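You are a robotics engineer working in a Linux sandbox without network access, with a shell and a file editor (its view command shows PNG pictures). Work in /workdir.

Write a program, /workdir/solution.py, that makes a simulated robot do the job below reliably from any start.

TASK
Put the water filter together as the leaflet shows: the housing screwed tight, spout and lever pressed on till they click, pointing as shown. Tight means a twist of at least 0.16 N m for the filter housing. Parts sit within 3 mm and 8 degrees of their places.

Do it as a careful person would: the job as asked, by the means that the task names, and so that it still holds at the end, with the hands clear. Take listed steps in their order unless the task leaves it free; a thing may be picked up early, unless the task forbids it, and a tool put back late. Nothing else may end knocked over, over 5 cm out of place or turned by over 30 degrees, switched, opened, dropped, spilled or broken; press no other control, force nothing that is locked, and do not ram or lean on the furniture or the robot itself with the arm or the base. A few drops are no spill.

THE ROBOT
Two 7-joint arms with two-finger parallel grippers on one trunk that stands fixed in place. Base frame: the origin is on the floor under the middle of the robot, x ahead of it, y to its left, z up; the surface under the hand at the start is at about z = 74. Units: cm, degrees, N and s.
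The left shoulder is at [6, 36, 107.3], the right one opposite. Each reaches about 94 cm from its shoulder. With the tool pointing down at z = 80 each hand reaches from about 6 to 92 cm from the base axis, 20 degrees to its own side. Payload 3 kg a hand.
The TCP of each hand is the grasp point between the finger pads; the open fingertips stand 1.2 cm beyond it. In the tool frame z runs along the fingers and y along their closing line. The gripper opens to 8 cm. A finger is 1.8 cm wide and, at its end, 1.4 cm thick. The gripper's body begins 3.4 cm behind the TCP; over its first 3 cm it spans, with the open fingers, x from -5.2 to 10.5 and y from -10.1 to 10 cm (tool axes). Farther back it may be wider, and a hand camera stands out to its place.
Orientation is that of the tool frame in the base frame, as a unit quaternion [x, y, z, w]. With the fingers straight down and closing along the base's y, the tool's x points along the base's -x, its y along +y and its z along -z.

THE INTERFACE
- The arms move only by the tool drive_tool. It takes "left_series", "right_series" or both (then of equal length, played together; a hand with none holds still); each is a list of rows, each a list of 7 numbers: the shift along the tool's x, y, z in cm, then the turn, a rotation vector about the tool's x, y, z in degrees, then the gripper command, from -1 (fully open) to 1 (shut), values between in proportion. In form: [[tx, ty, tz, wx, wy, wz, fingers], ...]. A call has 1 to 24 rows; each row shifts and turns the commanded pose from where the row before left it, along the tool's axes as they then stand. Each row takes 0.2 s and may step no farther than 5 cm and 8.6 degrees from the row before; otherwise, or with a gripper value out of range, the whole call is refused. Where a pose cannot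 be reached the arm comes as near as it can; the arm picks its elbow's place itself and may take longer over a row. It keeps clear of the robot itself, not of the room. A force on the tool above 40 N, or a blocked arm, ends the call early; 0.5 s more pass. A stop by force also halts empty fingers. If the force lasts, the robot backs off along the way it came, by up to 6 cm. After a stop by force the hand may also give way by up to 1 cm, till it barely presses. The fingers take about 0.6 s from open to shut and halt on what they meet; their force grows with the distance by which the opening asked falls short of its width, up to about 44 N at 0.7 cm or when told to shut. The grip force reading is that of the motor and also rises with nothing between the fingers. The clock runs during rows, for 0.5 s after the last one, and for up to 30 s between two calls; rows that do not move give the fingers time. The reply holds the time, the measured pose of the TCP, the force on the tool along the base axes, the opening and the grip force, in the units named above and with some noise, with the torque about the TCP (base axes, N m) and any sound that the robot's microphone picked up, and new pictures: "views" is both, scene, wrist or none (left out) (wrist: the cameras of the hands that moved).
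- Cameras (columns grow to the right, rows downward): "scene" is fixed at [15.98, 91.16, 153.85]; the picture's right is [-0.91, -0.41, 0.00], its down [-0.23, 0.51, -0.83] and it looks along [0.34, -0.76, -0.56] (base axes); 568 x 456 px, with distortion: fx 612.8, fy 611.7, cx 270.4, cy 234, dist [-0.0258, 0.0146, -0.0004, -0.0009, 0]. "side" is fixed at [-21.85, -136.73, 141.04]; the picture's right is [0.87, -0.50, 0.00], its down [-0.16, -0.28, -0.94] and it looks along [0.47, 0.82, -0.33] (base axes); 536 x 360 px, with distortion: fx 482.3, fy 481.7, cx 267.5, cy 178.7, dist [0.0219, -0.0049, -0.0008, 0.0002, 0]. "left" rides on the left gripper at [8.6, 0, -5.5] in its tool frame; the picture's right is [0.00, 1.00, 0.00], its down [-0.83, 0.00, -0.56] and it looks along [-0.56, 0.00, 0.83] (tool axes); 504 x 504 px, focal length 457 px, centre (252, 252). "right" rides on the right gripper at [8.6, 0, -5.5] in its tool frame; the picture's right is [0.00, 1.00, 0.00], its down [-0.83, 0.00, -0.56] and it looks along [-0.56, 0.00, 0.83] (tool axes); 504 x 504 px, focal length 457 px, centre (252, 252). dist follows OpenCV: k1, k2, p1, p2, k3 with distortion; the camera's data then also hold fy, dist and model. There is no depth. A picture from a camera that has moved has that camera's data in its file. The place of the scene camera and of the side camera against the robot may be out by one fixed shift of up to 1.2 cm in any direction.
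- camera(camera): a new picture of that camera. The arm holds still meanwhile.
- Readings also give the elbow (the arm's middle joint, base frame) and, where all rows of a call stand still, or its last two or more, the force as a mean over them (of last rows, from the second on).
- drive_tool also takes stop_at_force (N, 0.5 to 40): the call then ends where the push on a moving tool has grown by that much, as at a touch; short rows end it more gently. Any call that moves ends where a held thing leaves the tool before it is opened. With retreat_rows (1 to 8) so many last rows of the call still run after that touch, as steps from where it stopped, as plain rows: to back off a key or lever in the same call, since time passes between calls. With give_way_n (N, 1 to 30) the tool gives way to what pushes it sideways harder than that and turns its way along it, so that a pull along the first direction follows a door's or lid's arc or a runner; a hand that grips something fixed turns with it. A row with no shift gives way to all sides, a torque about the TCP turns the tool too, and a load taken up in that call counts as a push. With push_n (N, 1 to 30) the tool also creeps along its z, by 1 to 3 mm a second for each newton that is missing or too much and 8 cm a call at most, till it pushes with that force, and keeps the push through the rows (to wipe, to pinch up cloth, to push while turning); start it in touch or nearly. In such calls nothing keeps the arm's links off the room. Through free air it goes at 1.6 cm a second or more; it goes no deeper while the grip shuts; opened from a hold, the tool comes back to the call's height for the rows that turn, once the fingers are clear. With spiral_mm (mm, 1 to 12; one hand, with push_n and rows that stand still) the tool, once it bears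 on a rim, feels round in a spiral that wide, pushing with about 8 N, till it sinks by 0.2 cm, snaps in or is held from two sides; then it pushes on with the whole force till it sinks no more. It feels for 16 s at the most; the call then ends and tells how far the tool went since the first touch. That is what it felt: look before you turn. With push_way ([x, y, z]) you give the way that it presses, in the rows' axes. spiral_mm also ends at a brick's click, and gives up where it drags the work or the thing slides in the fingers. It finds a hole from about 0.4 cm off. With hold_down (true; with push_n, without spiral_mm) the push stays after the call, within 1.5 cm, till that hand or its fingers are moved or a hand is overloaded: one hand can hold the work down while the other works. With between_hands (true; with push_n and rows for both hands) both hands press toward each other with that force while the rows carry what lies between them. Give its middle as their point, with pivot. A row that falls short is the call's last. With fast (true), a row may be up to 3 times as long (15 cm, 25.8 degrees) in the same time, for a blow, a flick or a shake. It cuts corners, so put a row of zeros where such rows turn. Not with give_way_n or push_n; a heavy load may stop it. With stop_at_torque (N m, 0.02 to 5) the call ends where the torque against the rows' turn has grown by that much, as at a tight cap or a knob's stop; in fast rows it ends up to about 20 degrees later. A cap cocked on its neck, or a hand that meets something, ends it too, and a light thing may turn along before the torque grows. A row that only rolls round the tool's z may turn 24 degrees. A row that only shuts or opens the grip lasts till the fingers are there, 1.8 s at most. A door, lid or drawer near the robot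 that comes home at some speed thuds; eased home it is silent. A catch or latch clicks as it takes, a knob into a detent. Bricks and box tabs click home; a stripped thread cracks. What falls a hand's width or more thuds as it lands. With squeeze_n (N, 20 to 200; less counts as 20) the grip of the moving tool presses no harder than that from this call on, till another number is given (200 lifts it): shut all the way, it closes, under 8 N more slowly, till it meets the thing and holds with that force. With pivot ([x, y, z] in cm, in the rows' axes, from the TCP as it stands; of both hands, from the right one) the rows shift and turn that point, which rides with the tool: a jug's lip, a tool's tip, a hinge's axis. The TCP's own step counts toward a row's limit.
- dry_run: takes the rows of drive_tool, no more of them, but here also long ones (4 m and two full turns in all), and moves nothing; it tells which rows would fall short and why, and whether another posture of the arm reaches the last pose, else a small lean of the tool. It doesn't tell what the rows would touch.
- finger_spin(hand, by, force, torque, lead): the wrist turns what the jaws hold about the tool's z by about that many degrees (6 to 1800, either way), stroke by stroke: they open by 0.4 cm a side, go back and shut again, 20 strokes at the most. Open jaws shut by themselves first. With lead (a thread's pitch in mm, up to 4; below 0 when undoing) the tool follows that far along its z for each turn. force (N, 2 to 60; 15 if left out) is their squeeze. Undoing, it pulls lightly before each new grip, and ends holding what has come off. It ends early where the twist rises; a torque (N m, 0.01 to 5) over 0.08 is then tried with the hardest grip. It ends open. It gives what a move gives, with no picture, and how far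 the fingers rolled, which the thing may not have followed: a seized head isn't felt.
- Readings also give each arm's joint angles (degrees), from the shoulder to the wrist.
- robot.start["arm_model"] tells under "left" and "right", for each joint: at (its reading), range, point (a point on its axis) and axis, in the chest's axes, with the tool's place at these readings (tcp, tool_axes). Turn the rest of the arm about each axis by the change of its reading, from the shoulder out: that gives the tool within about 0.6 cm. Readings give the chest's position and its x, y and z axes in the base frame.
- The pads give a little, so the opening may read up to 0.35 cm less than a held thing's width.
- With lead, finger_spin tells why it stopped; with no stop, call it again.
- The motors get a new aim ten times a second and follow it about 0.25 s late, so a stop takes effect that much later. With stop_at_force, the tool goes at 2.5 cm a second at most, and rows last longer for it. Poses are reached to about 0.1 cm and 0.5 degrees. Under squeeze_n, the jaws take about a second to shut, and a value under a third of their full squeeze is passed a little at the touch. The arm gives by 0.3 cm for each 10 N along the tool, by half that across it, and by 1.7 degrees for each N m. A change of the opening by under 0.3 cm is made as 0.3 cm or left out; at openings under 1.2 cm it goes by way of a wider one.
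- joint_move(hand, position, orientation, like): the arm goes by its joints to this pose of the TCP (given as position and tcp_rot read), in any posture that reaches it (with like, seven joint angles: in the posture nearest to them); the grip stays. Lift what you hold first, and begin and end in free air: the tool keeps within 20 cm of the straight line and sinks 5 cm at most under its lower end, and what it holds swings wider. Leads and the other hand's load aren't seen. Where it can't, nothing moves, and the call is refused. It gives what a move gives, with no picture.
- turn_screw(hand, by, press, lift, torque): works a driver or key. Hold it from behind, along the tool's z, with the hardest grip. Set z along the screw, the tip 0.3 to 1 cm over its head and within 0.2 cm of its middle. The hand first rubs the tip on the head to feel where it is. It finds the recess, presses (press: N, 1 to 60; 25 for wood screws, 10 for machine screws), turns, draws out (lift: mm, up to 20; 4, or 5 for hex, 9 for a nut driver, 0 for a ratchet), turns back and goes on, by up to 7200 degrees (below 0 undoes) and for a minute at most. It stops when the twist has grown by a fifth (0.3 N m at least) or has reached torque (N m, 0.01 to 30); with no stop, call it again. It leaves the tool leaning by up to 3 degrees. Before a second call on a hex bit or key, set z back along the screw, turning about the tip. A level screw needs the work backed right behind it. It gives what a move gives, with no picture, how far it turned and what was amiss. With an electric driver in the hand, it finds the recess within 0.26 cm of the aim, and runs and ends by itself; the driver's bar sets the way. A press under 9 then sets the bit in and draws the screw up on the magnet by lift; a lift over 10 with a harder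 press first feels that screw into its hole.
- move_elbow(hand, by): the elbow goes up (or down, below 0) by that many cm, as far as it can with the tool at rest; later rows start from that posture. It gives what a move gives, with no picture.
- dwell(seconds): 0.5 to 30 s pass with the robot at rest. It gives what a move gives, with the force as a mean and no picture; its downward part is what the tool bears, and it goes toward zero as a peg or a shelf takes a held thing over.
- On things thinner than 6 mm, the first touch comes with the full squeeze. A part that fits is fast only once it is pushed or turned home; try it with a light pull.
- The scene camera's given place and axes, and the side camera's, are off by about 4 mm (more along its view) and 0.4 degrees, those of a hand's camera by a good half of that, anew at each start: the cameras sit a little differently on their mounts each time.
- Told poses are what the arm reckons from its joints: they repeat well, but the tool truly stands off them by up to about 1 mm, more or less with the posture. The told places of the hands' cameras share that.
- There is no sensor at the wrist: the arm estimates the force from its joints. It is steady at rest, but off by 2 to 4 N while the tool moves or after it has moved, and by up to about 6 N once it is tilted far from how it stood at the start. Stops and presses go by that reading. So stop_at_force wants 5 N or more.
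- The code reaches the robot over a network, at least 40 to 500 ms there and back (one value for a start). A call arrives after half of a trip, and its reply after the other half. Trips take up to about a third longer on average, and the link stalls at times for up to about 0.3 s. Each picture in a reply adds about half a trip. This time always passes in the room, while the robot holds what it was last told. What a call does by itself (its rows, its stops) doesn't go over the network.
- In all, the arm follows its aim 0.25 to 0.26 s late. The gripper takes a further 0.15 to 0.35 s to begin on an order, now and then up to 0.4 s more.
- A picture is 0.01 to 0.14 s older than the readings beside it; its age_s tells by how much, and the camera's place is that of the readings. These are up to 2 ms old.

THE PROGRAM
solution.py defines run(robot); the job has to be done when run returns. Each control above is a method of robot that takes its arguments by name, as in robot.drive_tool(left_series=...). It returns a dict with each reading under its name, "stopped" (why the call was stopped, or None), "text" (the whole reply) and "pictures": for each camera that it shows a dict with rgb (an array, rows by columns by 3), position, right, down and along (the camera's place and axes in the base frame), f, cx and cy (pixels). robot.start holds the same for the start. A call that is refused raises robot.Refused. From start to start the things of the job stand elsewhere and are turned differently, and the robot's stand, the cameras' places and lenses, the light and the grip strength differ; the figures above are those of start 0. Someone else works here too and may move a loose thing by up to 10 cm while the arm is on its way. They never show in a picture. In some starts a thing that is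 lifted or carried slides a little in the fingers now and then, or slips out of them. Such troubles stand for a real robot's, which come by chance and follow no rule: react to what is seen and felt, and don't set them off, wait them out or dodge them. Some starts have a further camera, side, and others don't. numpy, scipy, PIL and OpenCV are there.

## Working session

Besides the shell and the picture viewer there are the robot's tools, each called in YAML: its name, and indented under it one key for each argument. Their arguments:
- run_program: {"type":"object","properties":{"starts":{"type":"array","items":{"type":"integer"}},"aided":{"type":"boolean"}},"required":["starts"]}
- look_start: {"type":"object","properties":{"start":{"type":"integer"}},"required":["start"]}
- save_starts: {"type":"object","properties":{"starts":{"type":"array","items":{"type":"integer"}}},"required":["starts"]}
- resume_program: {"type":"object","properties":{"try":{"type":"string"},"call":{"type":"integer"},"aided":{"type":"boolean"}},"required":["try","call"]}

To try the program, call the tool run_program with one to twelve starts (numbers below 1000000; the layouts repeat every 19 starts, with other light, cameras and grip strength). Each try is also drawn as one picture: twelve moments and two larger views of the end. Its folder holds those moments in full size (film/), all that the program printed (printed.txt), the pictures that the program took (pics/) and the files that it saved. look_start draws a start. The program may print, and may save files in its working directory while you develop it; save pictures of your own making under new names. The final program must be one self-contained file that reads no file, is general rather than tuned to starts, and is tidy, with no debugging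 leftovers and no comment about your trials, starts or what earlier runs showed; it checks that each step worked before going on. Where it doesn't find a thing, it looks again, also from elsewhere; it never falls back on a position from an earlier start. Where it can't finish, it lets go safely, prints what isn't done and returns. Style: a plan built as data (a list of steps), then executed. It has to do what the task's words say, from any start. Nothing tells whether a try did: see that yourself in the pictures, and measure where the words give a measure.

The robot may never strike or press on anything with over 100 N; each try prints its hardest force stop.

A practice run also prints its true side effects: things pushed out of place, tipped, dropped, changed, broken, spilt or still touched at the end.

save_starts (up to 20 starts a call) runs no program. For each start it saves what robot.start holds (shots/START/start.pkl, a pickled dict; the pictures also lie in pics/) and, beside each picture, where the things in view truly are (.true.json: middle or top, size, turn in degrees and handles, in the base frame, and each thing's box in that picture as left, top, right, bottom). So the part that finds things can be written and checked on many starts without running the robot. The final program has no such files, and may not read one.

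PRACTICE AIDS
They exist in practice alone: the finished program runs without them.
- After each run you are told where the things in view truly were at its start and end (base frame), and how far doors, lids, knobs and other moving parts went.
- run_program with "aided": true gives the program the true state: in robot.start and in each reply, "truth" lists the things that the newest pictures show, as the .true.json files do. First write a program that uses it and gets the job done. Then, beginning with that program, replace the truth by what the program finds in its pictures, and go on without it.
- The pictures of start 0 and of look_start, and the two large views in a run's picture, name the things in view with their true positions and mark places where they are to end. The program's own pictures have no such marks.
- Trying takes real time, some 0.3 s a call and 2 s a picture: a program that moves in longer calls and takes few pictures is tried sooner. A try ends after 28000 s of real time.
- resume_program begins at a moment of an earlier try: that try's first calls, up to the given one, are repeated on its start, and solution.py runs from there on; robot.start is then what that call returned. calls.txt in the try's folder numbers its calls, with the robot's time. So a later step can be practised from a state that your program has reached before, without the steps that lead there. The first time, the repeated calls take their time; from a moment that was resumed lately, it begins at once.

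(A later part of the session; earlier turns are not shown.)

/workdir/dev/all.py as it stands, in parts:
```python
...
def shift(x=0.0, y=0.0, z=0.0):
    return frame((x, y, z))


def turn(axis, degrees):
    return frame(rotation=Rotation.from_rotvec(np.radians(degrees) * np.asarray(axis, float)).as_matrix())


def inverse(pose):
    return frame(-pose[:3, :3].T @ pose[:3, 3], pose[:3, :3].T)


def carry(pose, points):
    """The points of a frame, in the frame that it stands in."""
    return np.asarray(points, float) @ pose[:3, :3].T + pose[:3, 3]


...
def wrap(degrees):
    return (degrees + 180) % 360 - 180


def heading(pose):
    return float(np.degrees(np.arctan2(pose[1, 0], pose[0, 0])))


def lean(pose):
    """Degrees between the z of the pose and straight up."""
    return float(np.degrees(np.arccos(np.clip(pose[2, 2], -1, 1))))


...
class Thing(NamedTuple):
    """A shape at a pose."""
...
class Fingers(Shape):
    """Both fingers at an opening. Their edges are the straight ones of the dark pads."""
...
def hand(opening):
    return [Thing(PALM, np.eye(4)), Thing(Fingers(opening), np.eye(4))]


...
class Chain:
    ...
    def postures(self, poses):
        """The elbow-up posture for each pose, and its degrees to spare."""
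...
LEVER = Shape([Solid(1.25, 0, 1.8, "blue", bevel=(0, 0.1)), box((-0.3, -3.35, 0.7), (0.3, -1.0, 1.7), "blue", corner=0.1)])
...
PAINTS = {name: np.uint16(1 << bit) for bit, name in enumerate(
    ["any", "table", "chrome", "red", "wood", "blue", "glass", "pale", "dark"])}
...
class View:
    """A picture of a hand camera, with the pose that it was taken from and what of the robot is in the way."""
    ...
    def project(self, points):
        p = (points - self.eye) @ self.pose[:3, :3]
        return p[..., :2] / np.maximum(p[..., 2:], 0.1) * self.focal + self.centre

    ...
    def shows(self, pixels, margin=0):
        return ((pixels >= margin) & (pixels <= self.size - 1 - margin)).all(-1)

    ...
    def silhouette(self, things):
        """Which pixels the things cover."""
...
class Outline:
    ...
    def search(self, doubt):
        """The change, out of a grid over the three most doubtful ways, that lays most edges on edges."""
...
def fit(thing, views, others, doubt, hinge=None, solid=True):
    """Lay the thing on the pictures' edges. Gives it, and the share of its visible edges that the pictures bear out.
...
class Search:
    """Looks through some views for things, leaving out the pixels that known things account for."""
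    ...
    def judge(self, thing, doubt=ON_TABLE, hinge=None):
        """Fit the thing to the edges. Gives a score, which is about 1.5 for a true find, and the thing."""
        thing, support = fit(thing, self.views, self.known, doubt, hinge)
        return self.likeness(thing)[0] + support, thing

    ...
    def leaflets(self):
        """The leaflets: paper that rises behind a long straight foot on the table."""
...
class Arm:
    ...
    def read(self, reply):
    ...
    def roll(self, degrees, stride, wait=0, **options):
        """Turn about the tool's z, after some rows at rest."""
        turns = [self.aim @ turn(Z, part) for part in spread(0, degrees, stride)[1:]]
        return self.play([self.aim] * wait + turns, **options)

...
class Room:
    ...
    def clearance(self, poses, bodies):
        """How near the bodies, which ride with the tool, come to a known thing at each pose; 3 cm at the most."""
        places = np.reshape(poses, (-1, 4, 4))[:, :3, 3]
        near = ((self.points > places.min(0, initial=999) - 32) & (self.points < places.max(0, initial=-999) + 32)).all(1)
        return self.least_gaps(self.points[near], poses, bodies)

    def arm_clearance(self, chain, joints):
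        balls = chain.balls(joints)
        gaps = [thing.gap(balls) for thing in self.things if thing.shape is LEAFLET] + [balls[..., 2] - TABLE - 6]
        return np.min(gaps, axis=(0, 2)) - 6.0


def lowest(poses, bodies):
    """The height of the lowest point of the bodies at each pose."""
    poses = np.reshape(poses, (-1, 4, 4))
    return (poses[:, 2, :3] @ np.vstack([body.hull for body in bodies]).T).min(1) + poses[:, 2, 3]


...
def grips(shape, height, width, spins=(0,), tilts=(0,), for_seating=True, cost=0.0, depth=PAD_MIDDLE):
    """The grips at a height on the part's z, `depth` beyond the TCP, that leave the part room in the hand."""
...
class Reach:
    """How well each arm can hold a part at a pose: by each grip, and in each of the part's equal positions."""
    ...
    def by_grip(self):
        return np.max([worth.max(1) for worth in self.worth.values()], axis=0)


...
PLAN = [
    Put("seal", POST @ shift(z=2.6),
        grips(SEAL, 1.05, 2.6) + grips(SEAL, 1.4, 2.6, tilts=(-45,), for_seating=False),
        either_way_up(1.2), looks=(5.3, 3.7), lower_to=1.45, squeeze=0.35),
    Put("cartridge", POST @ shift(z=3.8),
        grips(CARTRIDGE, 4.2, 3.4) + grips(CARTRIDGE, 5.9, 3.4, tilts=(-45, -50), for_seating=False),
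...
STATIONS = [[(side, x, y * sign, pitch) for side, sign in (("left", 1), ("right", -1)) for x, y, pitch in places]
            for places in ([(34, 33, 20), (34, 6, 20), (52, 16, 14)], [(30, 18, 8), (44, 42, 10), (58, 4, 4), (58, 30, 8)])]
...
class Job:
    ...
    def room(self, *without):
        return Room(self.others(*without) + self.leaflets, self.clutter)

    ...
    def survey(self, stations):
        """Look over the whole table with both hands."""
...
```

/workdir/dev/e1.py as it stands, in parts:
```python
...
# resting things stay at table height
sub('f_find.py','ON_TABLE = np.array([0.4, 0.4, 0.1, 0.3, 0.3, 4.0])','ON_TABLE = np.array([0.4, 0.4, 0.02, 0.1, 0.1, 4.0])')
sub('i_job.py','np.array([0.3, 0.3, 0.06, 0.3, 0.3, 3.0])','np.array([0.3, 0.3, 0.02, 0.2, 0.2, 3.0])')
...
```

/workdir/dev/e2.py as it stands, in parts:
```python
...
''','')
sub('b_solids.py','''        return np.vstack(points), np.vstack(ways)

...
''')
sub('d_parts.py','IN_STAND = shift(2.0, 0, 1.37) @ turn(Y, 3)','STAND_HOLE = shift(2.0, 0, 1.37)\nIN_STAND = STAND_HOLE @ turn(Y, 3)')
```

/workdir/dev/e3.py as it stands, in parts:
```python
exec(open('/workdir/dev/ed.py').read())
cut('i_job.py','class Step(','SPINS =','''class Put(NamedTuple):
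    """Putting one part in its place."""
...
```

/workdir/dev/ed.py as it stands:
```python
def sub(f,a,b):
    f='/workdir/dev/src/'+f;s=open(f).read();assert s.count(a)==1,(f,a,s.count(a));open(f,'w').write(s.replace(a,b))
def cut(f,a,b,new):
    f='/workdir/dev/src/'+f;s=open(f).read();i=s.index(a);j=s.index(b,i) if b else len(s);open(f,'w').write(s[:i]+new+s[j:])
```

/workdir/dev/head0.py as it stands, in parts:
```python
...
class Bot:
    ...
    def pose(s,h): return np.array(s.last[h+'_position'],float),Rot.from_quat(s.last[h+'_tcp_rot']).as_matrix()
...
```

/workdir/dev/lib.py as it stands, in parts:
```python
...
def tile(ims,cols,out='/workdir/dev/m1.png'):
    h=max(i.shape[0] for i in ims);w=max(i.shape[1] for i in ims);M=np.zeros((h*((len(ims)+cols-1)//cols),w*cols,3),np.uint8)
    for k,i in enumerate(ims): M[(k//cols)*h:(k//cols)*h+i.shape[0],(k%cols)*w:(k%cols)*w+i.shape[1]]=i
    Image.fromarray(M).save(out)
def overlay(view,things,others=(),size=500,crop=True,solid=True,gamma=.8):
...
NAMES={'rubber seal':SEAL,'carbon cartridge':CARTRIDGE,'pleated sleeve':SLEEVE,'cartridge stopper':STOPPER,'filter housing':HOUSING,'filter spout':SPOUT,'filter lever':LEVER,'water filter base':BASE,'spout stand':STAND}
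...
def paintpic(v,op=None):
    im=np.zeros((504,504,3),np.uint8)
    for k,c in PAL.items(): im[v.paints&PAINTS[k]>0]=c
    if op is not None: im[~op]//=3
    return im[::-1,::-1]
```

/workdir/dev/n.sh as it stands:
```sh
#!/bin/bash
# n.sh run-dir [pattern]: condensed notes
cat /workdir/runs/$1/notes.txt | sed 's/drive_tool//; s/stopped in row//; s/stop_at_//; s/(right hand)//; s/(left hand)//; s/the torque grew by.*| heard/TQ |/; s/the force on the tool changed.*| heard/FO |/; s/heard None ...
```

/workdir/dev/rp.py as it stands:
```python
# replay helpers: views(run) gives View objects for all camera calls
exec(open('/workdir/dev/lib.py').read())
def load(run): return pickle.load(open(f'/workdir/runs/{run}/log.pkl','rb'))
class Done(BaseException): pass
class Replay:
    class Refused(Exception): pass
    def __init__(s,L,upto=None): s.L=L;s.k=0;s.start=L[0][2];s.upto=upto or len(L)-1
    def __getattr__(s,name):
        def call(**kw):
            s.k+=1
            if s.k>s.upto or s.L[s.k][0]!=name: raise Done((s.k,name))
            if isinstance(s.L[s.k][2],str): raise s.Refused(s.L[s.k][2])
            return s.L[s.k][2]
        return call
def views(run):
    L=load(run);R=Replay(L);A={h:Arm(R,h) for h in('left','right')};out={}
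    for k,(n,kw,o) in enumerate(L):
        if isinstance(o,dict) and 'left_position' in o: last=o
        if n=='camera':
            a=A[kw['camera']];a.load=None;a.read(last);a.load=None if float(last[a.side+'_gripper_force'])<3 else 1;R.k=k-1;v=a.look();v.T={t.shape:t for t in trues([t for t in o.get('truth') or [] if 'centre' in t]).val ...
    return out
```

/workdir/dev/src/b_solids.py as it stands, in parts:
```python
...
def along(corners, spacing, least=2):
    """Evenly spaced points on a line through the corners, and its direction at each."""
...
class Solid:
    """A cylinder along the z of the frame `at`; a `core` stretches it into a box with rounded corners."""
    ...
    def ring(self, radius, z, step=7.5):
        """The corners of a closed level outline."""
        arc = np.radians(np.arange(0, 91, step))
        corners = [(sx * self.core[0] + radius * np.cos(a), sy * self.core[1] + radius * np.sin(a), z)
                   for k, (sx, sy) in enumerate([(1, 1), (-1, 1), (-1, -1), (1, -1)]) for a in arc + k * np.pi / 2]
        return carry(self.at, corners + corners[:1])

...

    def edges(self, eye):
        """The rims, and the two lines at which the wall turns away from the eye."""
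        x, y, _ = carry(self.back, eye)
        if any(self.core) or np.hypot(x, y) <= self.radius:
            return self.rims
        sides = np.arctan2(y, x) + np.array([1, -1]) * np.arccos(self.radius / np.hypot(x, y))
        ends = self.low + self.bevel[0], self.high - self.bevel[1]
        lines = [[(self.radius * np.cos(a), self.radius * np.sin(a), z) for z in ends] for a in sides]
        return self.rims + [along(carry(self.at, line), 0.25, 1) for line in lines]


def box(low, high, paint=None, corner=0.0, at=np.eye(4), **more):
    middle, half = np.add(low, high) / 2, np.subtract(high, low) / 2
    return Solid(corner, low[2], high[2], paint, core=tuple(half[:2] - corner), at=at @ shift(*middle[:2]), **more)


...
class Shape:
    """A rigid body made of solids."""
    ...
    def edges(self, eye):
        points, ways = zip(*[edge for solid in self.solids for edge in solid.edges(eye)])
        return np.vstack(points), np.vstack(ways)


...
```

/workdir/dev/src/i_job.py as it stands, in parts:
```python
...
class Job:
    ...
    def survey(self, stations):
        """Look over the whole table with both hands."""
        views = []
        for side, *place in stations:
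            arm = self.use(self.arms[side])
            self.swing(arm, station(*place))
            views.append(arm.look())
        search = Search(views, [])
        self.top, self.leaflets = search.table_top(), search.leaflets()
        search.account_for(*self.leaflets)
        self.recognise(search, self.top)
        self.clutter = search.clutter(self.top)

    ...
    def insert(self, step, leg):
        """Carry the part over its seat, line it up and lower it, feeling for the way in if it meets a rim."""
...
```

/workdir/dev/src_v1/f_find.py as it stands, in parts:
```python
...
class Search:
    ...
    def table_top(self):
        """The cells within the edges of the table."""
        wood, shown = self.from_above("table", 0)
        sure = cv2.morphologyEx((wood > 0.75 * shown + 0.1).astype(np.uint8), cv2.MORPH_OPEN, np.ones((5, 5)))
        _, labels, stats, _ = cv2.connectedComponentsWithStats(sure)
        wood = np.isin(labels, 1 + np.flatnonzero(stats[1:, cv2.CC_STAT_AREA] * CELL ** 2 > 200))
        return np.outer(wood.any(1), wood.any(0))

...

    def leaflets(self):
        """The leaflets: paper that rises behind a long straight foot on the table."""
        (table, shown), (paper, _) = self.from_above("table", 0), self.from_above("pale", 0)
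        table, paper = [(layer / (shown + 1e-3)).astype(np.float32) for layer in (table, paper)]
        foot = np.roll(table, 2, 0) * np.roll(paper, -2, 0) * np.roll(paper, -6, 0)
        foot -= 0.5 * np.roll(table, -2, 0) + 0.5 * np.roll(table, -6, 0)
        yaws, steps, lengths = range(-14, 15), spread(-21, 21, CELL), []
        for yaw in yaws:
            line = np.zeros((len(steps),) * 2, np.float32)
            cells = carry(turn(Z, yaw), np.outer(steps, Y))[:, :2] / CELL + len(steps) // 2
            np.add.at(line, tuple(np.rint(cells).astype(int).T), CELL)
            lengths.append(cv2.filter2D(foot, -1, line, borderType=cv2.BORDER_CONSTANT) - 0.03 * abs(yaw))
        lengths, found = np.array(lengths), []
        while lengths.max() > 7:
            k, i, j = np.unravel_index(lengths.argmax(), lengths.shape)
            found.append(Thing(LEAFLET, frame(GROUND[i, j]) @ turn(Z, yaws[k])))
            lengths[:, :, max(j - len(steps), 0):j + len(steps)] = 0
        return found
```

```bash
cd /workdir/dev && ./n.sh 026_start62 . 200 | head -40; cat > r1.py <<'E'
exec(open('/workdir/dev/rp.py').read())
L=load('026_start62');R=Replay(L);job=Job(R)
job.survey(STATIONS[0])
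print([(l.pose[:3,3],heading(l.pose)) for l in job.leaflets],len(job.clutter))
for n,t in job.things.items(): print(n,t.middle,lean(t.pose))
step=PLAN[0];room=job.room('seal');pose=job.things['seal'].pose
r=Reach(list(job.arms.values()),pose,step.equals,step.grips,room)
print(r.by_grip())
tools=np.array([pose@e@step.grips[0].tool for e in step.equals[:24]])
print(room.clearance(tools,hand(4.4)))
print(job.arms['left'].chain.postures(tools)[1])
print(room.arm_clearance(job.arms['left'].chain,job.arms['left'].chain.postures(tools)[0]))
print(lowest(tools,hand(4.4)[1:]))
E
python r1.py
```

```text
  0    0.0 SURVEY
 15   17.4   note base [55.65 -5.16 76.9 ] h-76.5 l0.0 ERR [ 0.05 -0.16 -0.  ] Y -76.0 tilt 0 sup 0.33 score 1.08
 15   17.4   note housing [37.83  7.25 77.59] h-94.7 l90.0 ERR [ 0.03 -0.05 -0.01] Y -90.0 tilt 90 sup 0.31 score 0.82
 15   17.4   note stand [ 37.84 -19.16  75.35] h-81.7 l0.0 sup 0.66 score 1.52
 15   17.4   note sleeve [33.73 27.1  78.2 ] h0.1 l0.0 ERR [0.03 0.   0.  ] Y 13.0 tilt 0 sup 0.53 score 1.23
 15   17.4   note cartridge [66.81 28.82 77.65] h-0.0 l0.0 ERR [0.01 0.02 0.05] Y 51.0 tilt 0 sup 0.81 score 1.71
 15   17.4   note stopper [ 55.29 -20.72  75.29] h0.3 l0.0 ERR [-0.01 -0.12 -0.01] Y -56.0 tilt 0 sup 0.48 score 1.19
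 15   17.4   note lever [53.03 13.37 74.89] h-171.3 l0.0 ERR [ 0.03 -0.13 -0.01] Y -172.0 tilt 0 sup 0.55 score 1.14
 15   17.4   note seal [61.22 21.58 74.6 ] h-0.0 l0.0 ERR [ 0.02 -0.02 -0.  ] Y -30.0 tilt 0 sup 0.58 score 1.23
 15   17.4   note spout [ 38.55 -23.54  81.1 ] h-81.0 l3.0 ERR [-0.05 -0.04  0.  ] Y -81.0 tilt 3 sup 0.66 score 1.38
 15   17.4 TROUBLE in put no arm can take the seal as it lies
 15   17.4 TROUBLE in put no arm can take the seal as it lies
 15   17.4 TROUBLE in put no arm can take the seal as it lies
 15   17.4 TROUBLE in put no arm can take the seal as it lies
 15   17.4 TROUBLE in put no arm can take the seal as it lies
 15   17.4 TROUBLE in put no arm can take the seal as it lies
 15   17.4 TROUBLE in put no arm can take the seal as it lies
 15   17.4 Traceback (most recent call last):
  File "solution.py", line 1605, in run
    try: _run(_Proxy(robot))
         ~~~~^^^^^^^^^^^^^^^
  File "solution.py", line 1529, in run
    job.do(step)
    ~~~~~~^^^^^^
  File "solution.py", line 1587, in g
    try: r=f(*a,**k)
           ~^^^^^^^^
  File "solution.py", line 1516, in do
    if work(step):
       ~~~~^^^^^^
  File "solution.py", line 1587, in g
    try: r=f(*a,**k)
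           ~^^^^^^^^
  File "solution.py", line 1445, in put
    leg = plan_leg(list(self.arms.values()), step, here.pose, raised(self.seat_of(step), step.let_go_at),
                   self.stops(name, here.middle), self.room(name))
  File "solution.py", line 1068, in plan_leg
    raise Trouble(f"no arm can take the {step.part} as it lies")
<run_path>.Trouble: no arm can take the seal as it lies
[(array([67. , -8.5, 74. ]), -6.000000000000001), (array([29.5, 54.5, 74. ]), 0.0), (array([ 70. , -65.5,  74. ]), -1.0)] 321
base [54.861 -5.503 75.515] 0.0037369568146295917
housing [37.834  7.958 77.428] 89.98343179182284
stand [ 37.965 -19.208  74.804] 0.003352318276946125
sleeve [33.846 27.105 78.201] 0.008478162971787816
cartridge [66.892 28.823 77.647] 0.012782892313400887
stopper [ 55.375 -20.719  75.401] 0.0019579756903739596
lever [53.105 12.559 75.164] 0.005070253893366964
seal [61.283 21.582 74.596] 0.0015570507129104585
spout [ 38.368 -22.387  81.433] 3.005916718602251
[-inf -inf]
[ 1.387  2.564  1.898  2.078  2.074  1.895  2.575  1.353 -0.451 -0.867 -0.866 -0.451  1.387  2.419  0.343 -0.897 -0.92   0.384  2.457  1.353 -0.451 -0.867 -0.866 -0.451]
[ 56.824  56.825  56.825  54.769  39.77   24.77    9.771 -90.    -90.      3.227  18.227  33.226  48.226  56.824  56.824  56.823  56.823  56.822  56.822  56.822  56.822  56.823  56.823
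  56.824]
[-2.448 -2.448 -2.447 -2.447 -2.447 -2.448 -2.448 -2.107 -2.554 -2.449 -2.45  -2.45  -2.451 -2.451 -2.451 -2.452 -2.451 -2.451 -2.451 -2.451 -2.45  -2.45  -2.449 -2.449]
[74.146 74.146 74.146 74.146 74.146 74.146 74.146 74.146 74.146 74.146 74.146 74.146 74.146 74.146 74.146 74.146 74.146 74.146 74.146 74.146 74.146 74.146 74.146 74.146]
```

```bash
cd /workdir/dev && cat > r2.py <<'E'
exec(open('/workdir/dev/rp.py').read())
V=views(sys.argv[1]);vs=[V[k] for k in list(V)[:6]]
s=Search(vs,[]);Ls=s.leaflets();print([(l.pose[:3,3],heading(l.pose)) for l in Ls])
ims=[overlay(v,Ls,size=400,crop=False,solid=False) for v in vs]
ims+= [cv2.resize(np.ascontiguousarray(paintpic(v)),(400,400)) for v in vs]
tile(ims,6)
L=load(sys.argv[1]);print([(t['name'],t.get('centre'),t.get('size'),t.get('yaw')) for t in L[0][2]['truth'] if t['name'] not in NAMES])
E
python r2.py 026_start62
```

```text
[(array([67. , -8.5, 74. ]), -6.000000000000001), (array([29.5, 54.5, 74. ]), 0.0), (array([ 70. , -65.5,  74. ]), -1.0)]
[('upper tier', [57.5, -40.0, 75.6], [16.6, 5.2, 3.2], -180.0), ('divider', [41.5, -42.9, 77.0], [4.5, 0.3, 4.1], -180.0), ('divider', [41.5, -47.1, 77.0], [4.5, 0.3, 4.1], -180.0), ('divider rack', [41.5, -45.0, 75.1], [7.4, 6.8, 2.2], -90.0), ('inner lid', [57.5, -49.5, 74.9], [17.2, 5.8, 1.8], -180.0), ('leaflet', [76.8, -9.3, 87.3], [42.0, 19.3, 26.5], -95.0), ('sesame brittle packet', [48.5, 41.8, 75.3], [10.5, 4.8, 2.6], -2.0)]
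```

View /workdir/dev/m1.png

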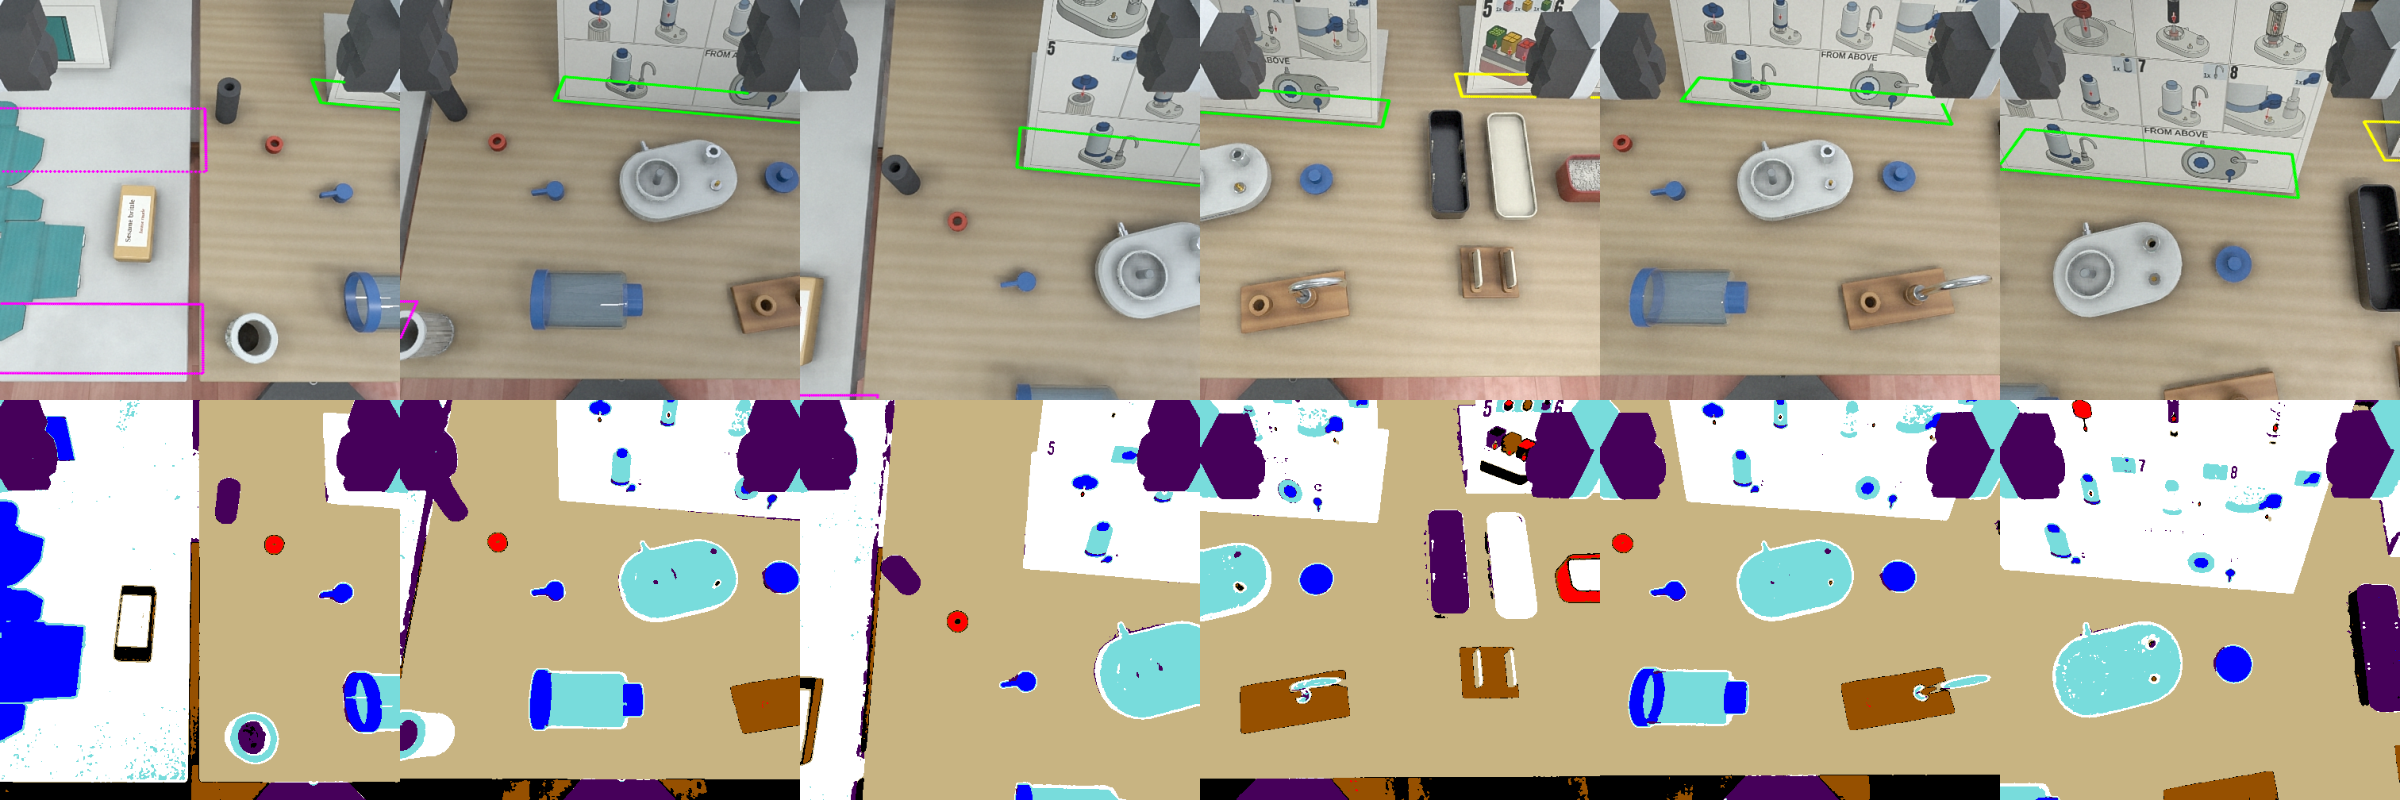

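```bash
cd /workdir/dev && ls ../runs | tail -30 | tr '\n' ' '; cat > r3.py <<'E'
exec(open('/workdir/dev/rp.py').read())
import os
out=[]
for r in sorted(os.listdir('/workdir/runs')):
    f=f'/workdir/runs/{r}/notes.txt'
    if not os.path.exists(f) or 'TAKE lever' not in open(f).read(): continue
    V=views(r)
    for k,v in V.items():
        if LEVER in v.T and np.linalg.norm(v.T[LEVER].middle-v.eye)<26 and v.shows(v.project(v.T[LEVER].hull)).mean()>.9:
            print(r,k,round(np.linalg.norm(v.T[LEVER].middle-v.eye),1),v.w,v.T[LEVER].pose[:3,3]);out.append(v)
pickle.dump([(v.rgb,v.focal,v.centre,v.pose,v.tool,v.w,{n:v.T[s].pose for n,s in NAMES.items() if s in v.T}) for v in out],open('lever_views.pkl','wb'))
E
python r3.py
```

```text
017_start46 017_start47 017_start48 017_start49 018_start57 018_start58 018_start59 019_start60 019_start61 019_start62 019_start63 020_start60 021_start61 021_start62 021_start63 021_start64 021_start65 021_start66 022_start61 022_start62 022_start63 022_start64 023_start61 023_start62 023_start63 024_start61 025_start62 026_start61 026_start62 026_start63 026_start61 39 22.0 5.19 [55.054 19.619 74.   ]
026_start61 44 18.9 3.33 [55.054 19.619 74.   ]
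026_start61 195 16.1 4.26 [55.054 19.619 74.   ]
026_start61 211 16.0 4.29 [70.158  3.928 77.1  ]
026_start63 19 19.2 4.4 [48.961 12.568 74.   ]
026_start63 196 17.2 4.33 [48.961 12.568 74.   ]
026_start63 214 17.3 4.3 [61.675 -3.704 77.1  ]
```

```bash
cd /workdir/dev && cat > r4.py <<'E'
exec(open('/workdir/dev/rp.py').read())
D=pickle.load(open('lever_views.pkl','rb'));ims=[];raw=[]
for rgb,f,c,pose,tool,w,T in D:
    v=View({'rgb':rgb,'f':f,'cx':c[0]+.5,'cy':c[1]+.5},pose,[Thing(Fingers(w),tool)])
    t=Thing(LEVER,T['filter lever'])
    ims.append(overlay(v,[t],size=480,gamma=.55))
    p=v.project(t.hull);n=int(np.ptp(p,axis=0).max()+24);lo=np.clip(np.round((p.min(0)+p.max(0)-n)/2),0,504-n).astype(int)
    raw.append(cv2.resize((255*(rgb[lo[1]:lo[1]+n,lo[0]:lo[0]+n]/255.)**.55).astype(np.uint8),(480,480),interpolation=cv2.INTER_CUBIC)[::-1,::-1])
    print(carry(inverse(t.pose),v.eye))
tile(raw[:4]+ims[:4]+raw[4:]+[raw[0]*0]+ims[4:],4)
L=load('026_start63');print([t for t in L[196][2]['truth'] if 'lever' in t['name']])
E
python r4.py
```

```text
[ -4.581 -14.492  17.271]
[ -4.542 -14.555  12.572]
[-1.953  6.528 15.593]
[-1.82   6.145 15.711]
[-1.973 13.809 14.155]
[-2.94   5.597 17.118]
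[-2.372  5.627 17.311]
[{'name': 'filter lever', 'centre': [49.8, 13.2, 74.9], 'size': [2.5, 4.6, 1.8], 'yaw': 127.0, 'tilt': 0, 'foot_top_z': [74.0, 75.8]}]
```

View /workdir/dev/m1.png

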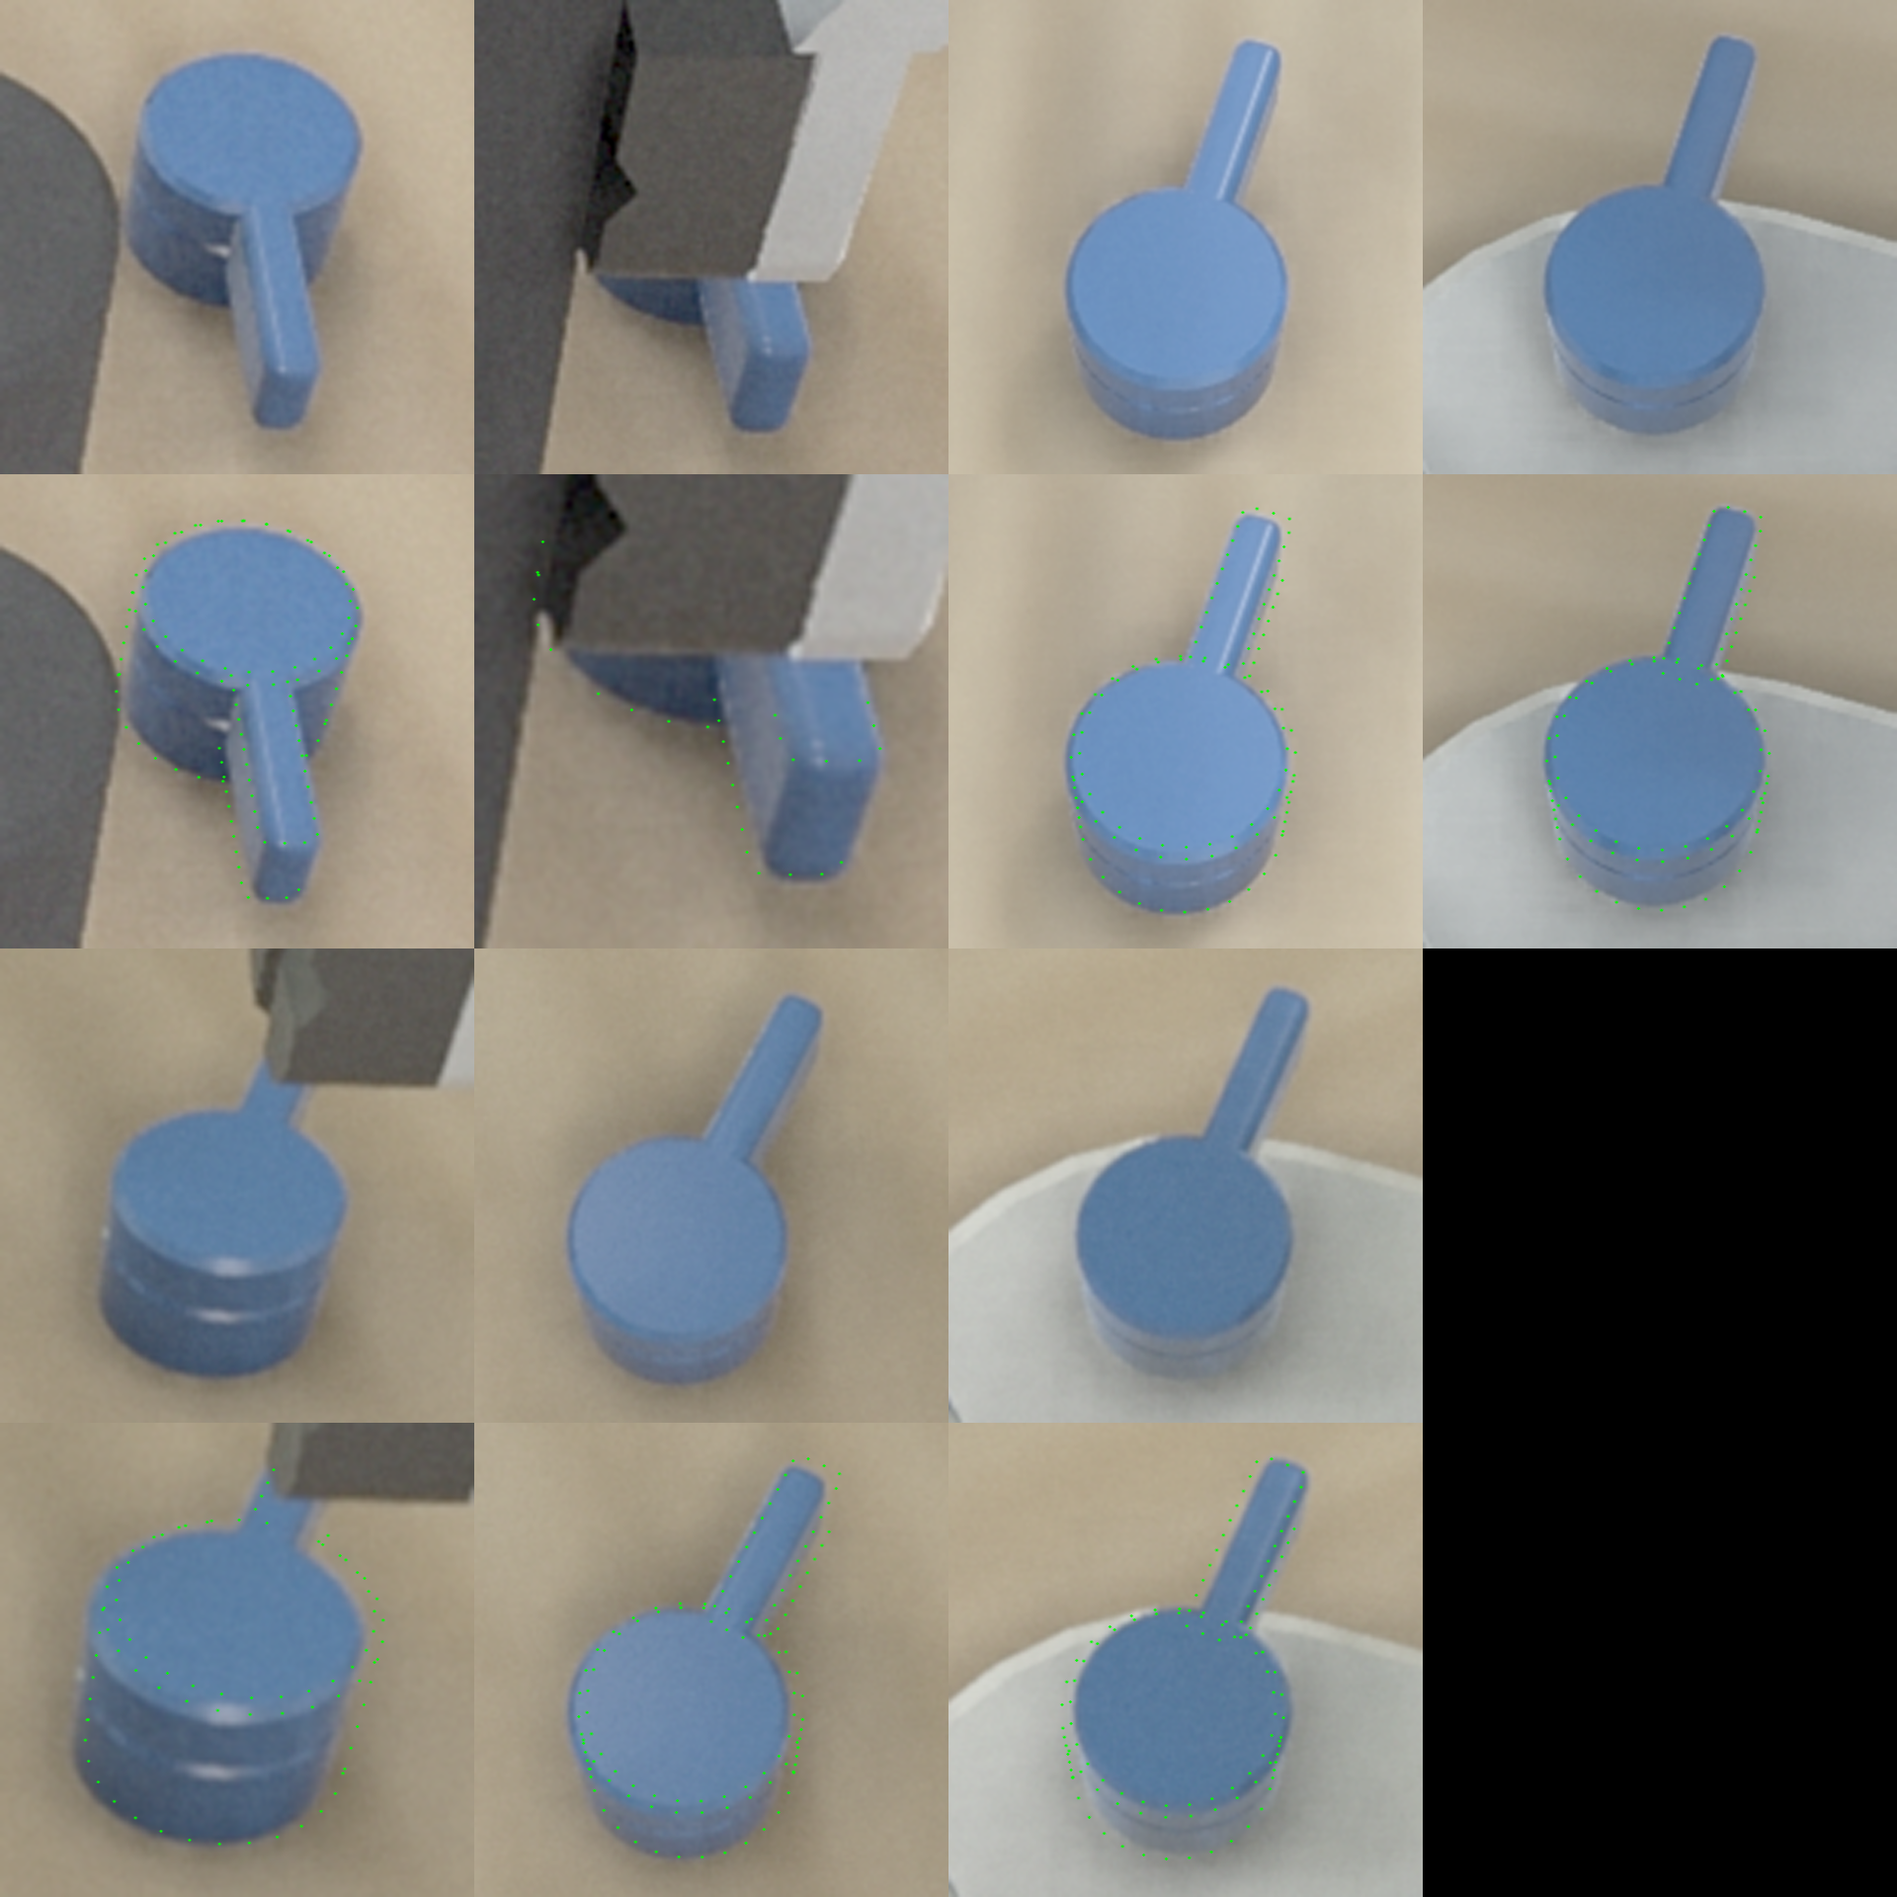

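```bash
cd /workdir/dev && cat > r5.py <<'E'
exec(open('/workdir/dev/rp.py').read())
D=pickle.load(open('lever_views.pkl','rb'));rng=np.random.default_rng(0)
def test(shape):
    for j,(rgb,f,c,pose,tool,w,T) in enumerate(D):
        if j in(1,4): continue
        v=View({'rgb':rgb,'f':f,'cx':c[0]+.5,'cy':c[1]+.5},pose,[Thing(Fingers(w),tool)]);P=T['filter lever'];E=[]
        for k in range(14):
            g=Thing(shape,P@shift(*rng.normal(0,.2,2))@turn(Z,rng.normal(0,4)))
            t,s=fit(g,[v],[],np.array([.3,.3,.02,.2,.2,3.]));E.append([*carry(inverse(P),t.pose[:3,3])[:2],wrap(heading(t.pose)-heading(P)),s])
        E=np.array(E);print(j,np.median(E,0),E.std(0),E[:,2].round(1))
test(LEVER)
E
python r5.py
python - <<'E'
import sys;sys.path.insert(0,'/workdir/dev')
from ed import *
cut('b_solids.py','    def edges(self, eye):\n        """The rims','def box(','''    def edges(self, eye):
        """The rims, and the two lines at which the wall turns away from the eye."""
        x, y, _ = carry(self.back, eye)
        wall = carry(self.back, self.ring(self.radius, 0))
        bearings = wrap(np.degrees(np.arctan2(y - wall[:, 1], x - wall[:, 0]) - np.arctan2(y, x)))
        if np.ptp(bearings) > 170:
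            return self.rims
        ends = np.outer([self.low + self.bevel[0], self.high - self.bevel[1]], Z)
        sides = wall[[bearings.argmin(), bearings.argmax()]]
        return self.rims + [along(carry(self.at, side + ends), 0.25, 1) for side in sides]


''')
cut('d_parts.py','LEVER = ','STAND = ','''LEVER = Shape([Solid(1.25, 0, 1.8, "blue", bevel=(0.07, 0.08)),
               box((-0.3, 0.7, 1.0), (0.3, 1.7, 3.35), "blue", corner=0.13, at=turn(X, 90), rims=False)])
''')
sub('f_find.py','''    def leaflets(self):
        """The leaflets: paper that rises behind a long straight foot on the table."""''','''    def leaflets(self, top):
        """The leaflets: paper that rises behind a long straight foot on the table top."""''')
sub('f_find.py','foot = np.roll(table, 2, 0) * np.roll(paper, -2, 0)','foot = np.roll(table * top, 2, 0) * np.roll(paper, -2, 0)')
sub('i_job.py','''        self.top, self.leaflets = search.table_top(), search.leaflets()
''','''        self.top = search.table_top()
        self.leaflets = search.leaflets(self.top)
''')
E
python r5.py; cat k7.py
```

```text
0 [ 0.016 -0.105  1.223  0.557] [0.011 0.002 0.655 0.005] [0.9 1.7 0.3 1.1 0.9 1.6 0.5 1.2 0.3 1.2 1.7 1.9 2.2 2.5]
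2 [ 0.061  0.073 -0.203  0.581] [0.003 0.001 2.235 0.028] [-0.3  5.7 -0.2  4.7  2.6 -0.4  0.1 -0.4 -0.2 -0.2  5.  -0.1 -0.3 -0.5]
3 [ 0.05  -0.024  0.176  0.534] [0.004 0.001 0.218 0.005] [ 0.2  0.3 -0.2  0.3 -0.5  0.3  0.2  0.2 -0.   0.1  0.3  0.3  0.1 -0.1]
5 [ 0.106  0.095 -0.371  0.529] [0.005 0.001 0.329 0.007] [-0.5 -0.2 -0.4 -0.  -0.2 -0.2 -0.9 -0.  -0.6 -0.8 -0.7 -0.4  0.2 -0.8]
6 [-0.072 -0.092  0.268  0.46 ] [0.012 0.015 1.369 0.02 ] [ 0.   0.6 -0.9 -0.6  2.7  2.7  2.7  2.4 -0.5  2.4 -0.4  0.  -0.2  0.5]
0 [ 0.021 -0.124  1.132  0.6  ] [0.013 0.004 0.396 0.003] [1.5 1.3 0.2 1.1 0.9 1.  1.1 1.3 0.6 1.3 0.6 1.  1.5 1.7]
2 [0.055 0.07  0.503 0.599] [0.002 0.002 2.96  0.025] [ 0.2  7.3  0.3  5.9  4.7  0.1  0.6  0.1  6.1  5.8  6.8  0.4  0.2 -0. ]
3 [ 0.052 -0.017 -0.236  0.57 ] [0.003 0.001 0.133 0.005] [-0.2 -0.1 -0.4 -0.1 -0.5 -0.2 -0.2 -0.2 -0.5 -0.4 -0.1 -0.2 -0.4 -0.4]
5 [ 0.098  0.094 -0.311  0.574] [0.003 0.001 2.966 0.027] [-0.4 -0.2 -0.3 -0.1 -0.2 -0.2 -8.6 -0.  -0.5 -8.8 -0.6 -0.3  0.2 -0.6]
6 [-0.075 -0.075  2.132  0.466] [0.015 0.007 3.105 0.016] [ 4.3  2.3 -0.1  2.1  2.9  2.5  0.4 -8.7 -0.6  1.9  0.2  2.4  2.2  4.5]
exec(open('/workdir/dev/lib.py').read())
ims=[]
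for d in sorted(glob.glob('/workdir/runs/017_*'))[int(sys.argv[1]):int(sys.argv[2])]:
    vs=loadviews(d+'/log.pkl');T=layout(int(d[-2:]));LF={}
    for v in vs:
        T.update({x.shape:x for x in v.T.values()});LF.update({tuple(t['centre']):t['yaw'] for t in v.st['truth'] if t['name']=='leaflet'})
    t0=time.time();S=Search(vs,[]);top=S.table_top();lf=S.leaflets();print(d[-2:],[(l.pose[:2,3].tolist(),round(heading(l.pose))) for l in lf],[((round(float(c[0]-9.6*np.cos(np.radians(y+90))),1),round(float(c[1]-9.6*np.sin(np.radians(y+90))),1)),y+90) for c,y in LF.items()])
    for l in lf: S.account_for(l)
    out=[]
    for k in KINDS.values():
        if k.name=='spout': sc,t=S.judge(Thing(SPOUT,stand.pose@IN_STAND));S.judged=[(sc,t)]
        else: sc,t=S.find(k,top)
        if t is None: out.append(k.name+' NONE');continue
        if k.name=='stand': stand=t
        tr=T[k.shape];e=np.linalg.norm(t.middle-tr.middle);a=np.degrees(np.arccos(np.clip(t.pose[:3,2]@tr.pose[:3,2],-1,1))) if k.round else angle(t.pose,tr.pose)
        sec=max([s for s,x in S.judged if x is not None and (np.linalg.norm(x.middle-t.middle)>2 or(not k.round and angle(x.pose,t.pose)>30))],default=0)
        out.append(f"{k.name[:5]} {sc:.2f}/{sec:.2f} e{e:.2f} a{a:.0f}"+' BAD'*int(e>.6 or a>6));S.account_for(t)
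    print('   ',' | '.join(out),round(time.time()-t0,1))
```

```bash
cd /workdir/dev && cat > r5.py <<'E'
exec(open('/workdir/dev/rp.py').read())
D=pickle.load(open('lever_views.pkl','rb'));rng=np.random.default_rng(0)
def trim(S,thing):
    turns=np.arange(-15,15.1,1.5)
    cover=np.array([sum(np.count_nonzero(codes[view.silhouette([Thing(thing.shape,thing.pose@turn(Z,a))])]&PAINTS['blue']) for view,codes in zip(S.views,S.codes)) for a in turns])
    w=np.maximum(cover-(cover.max()+cover.min())/2,0)+1e-9
    return Thing(thing.shape,thing.pose@turn(Z,np.average(turns,weights=w)))
def test(shape):
    for j,(rgb,f,c,pose,tool,w,T) in enumerate(D):
        if j in(1,4): continue
        v=View({'rgb':rgb,'f':f,'cx':c[0]+.5,'cy':c[1]+.5},pose,[Thing(Fingers(w),tool)]);P=T['filter lever'];E=[];S=Search([v],[])
        for k in range(10):
            g=Thing(shape,P@shift(*rng.normal(0,.2,2))@turn(Z,rng.normal(0,4)))
            s,t=S.judge(g,np.array([.3,.3,.02,.2,.2,3.]))
            t2=trim(S,t);s3,t3=S.judge(t2,np.array([.05,.05,.02,.2,.2,1.]));t4=trim(S,t3)
            s5,t5=max([S.judge(Thing(shape,t.pose@turn(Z,a)),np.array([.05,.05,.02,.2,.2,1.5])) for a in(-8,-4,0,4,8)],key=first)
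            E.append([wrap(heading(x.pose)-heading(P)) for x in(t,t2,t3,t4,t5)])
        E=np.array(E);print(j);print(E.T.round(1))
test(LEVER)
E
python r5.py
```

```text
0
[[1.5 1.3 0.2 1.1 0.9 1.  1.1 1.3 0.6 1.3]
 [3.  2.9 2.  2.8 2.7 2.7 2.8 2.9 2.4 3. ]
 [2.1 2.  1.5 2.  1.9 1.9 1.9 2.  1.8 2. ]
 [3.2 3.2 2.9 3.2 3.1 3.1 3.1 3.2 3.  3.2]
 [1.4 1.3 0.5 1.2 1.1 1.1 1.2 1.3 0.9 1.3]]
2
[[ 0.9  0.3  2.1  6.3  0.2  7.3  0.3  5.9  4.7  0.1]
 [ 0.7  0.7  0.7  0.6  0.7  0.6  0.7  0.7  0.6  0.7]
 [ 0.3  0.4  0.4  0.3  0.3  0.3  0.3  0.3  0.3  0.3]
 [ 0.7  0.7  0.7  0.7  0.7  0.7  0.7  0.7  0.7  0.7]
 [ 0.3  0.2 -0.1  2.1  0.2  0.   0.2  0.9  0.3  0.1]]
3
[[ 0.  -0.5  2.1 -0.2 -0.  -0.2 -0.3 -0.5 -0.2 -0.1]
 [ 0.5  0.3  0.3  0.4  0.5  0.4  0.3  0.3  0.5  0.4]
 [-0.1 -0.2 -0.2 -0.1 -0.1 -0.1 -0.2 -0.2 -0.1 -0.1]
 [ 0.5  0.4  0.5  0.5  0.5  0.5  0.4  0.4  0.5  0.5]
 [-0.3 -0.3 -0.5 -0.3 -0.3 -0.3 -0.3 -0.4 -0.3 -0.3]]
5
[[-0.4 -0.  -0.5 -0.   3.   2.9 -0.4  2.7  0.  -0.1]
 [ 0.7  0.9  0.8  0.9  0.8  0.8  0.8  0.8  0.9  0.8]
 [ 0.   0.2  0.1  0.2  0.1  0.1  0.1  0.1  0.2  0.1]
 [ 0.9  0.9  0.9  1.   0.9  0.9  0.9  0.9  0.9  0.9]
 [-0.3 -0.3 -0.3 -0.3 -0.4 -0.5 -0.4 -0.5 -0.3 -0.3]]
6
[[ 0.3  0.1  2.  -0.1 -0.5 -0.1  2.3  0.4 -0.9  0.6]
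 [ 1.3  1.1  0.4  0.9  0.5  0.8  0.6  1.4  0.3  1.5]
 [ 0.6  0.5 -0.3  0.1 -0.2  0.  -0.   0.7 -0.3  0.7]
 [ 1.4  1.4  0.6  0.9  0.6  0.9  0.9  1.4  0.6  1.5]
 [ 0.2  0.  -0.8 -0.4 -0.6 -0.4 -0.7  0.3  2.5  0.4]]
```

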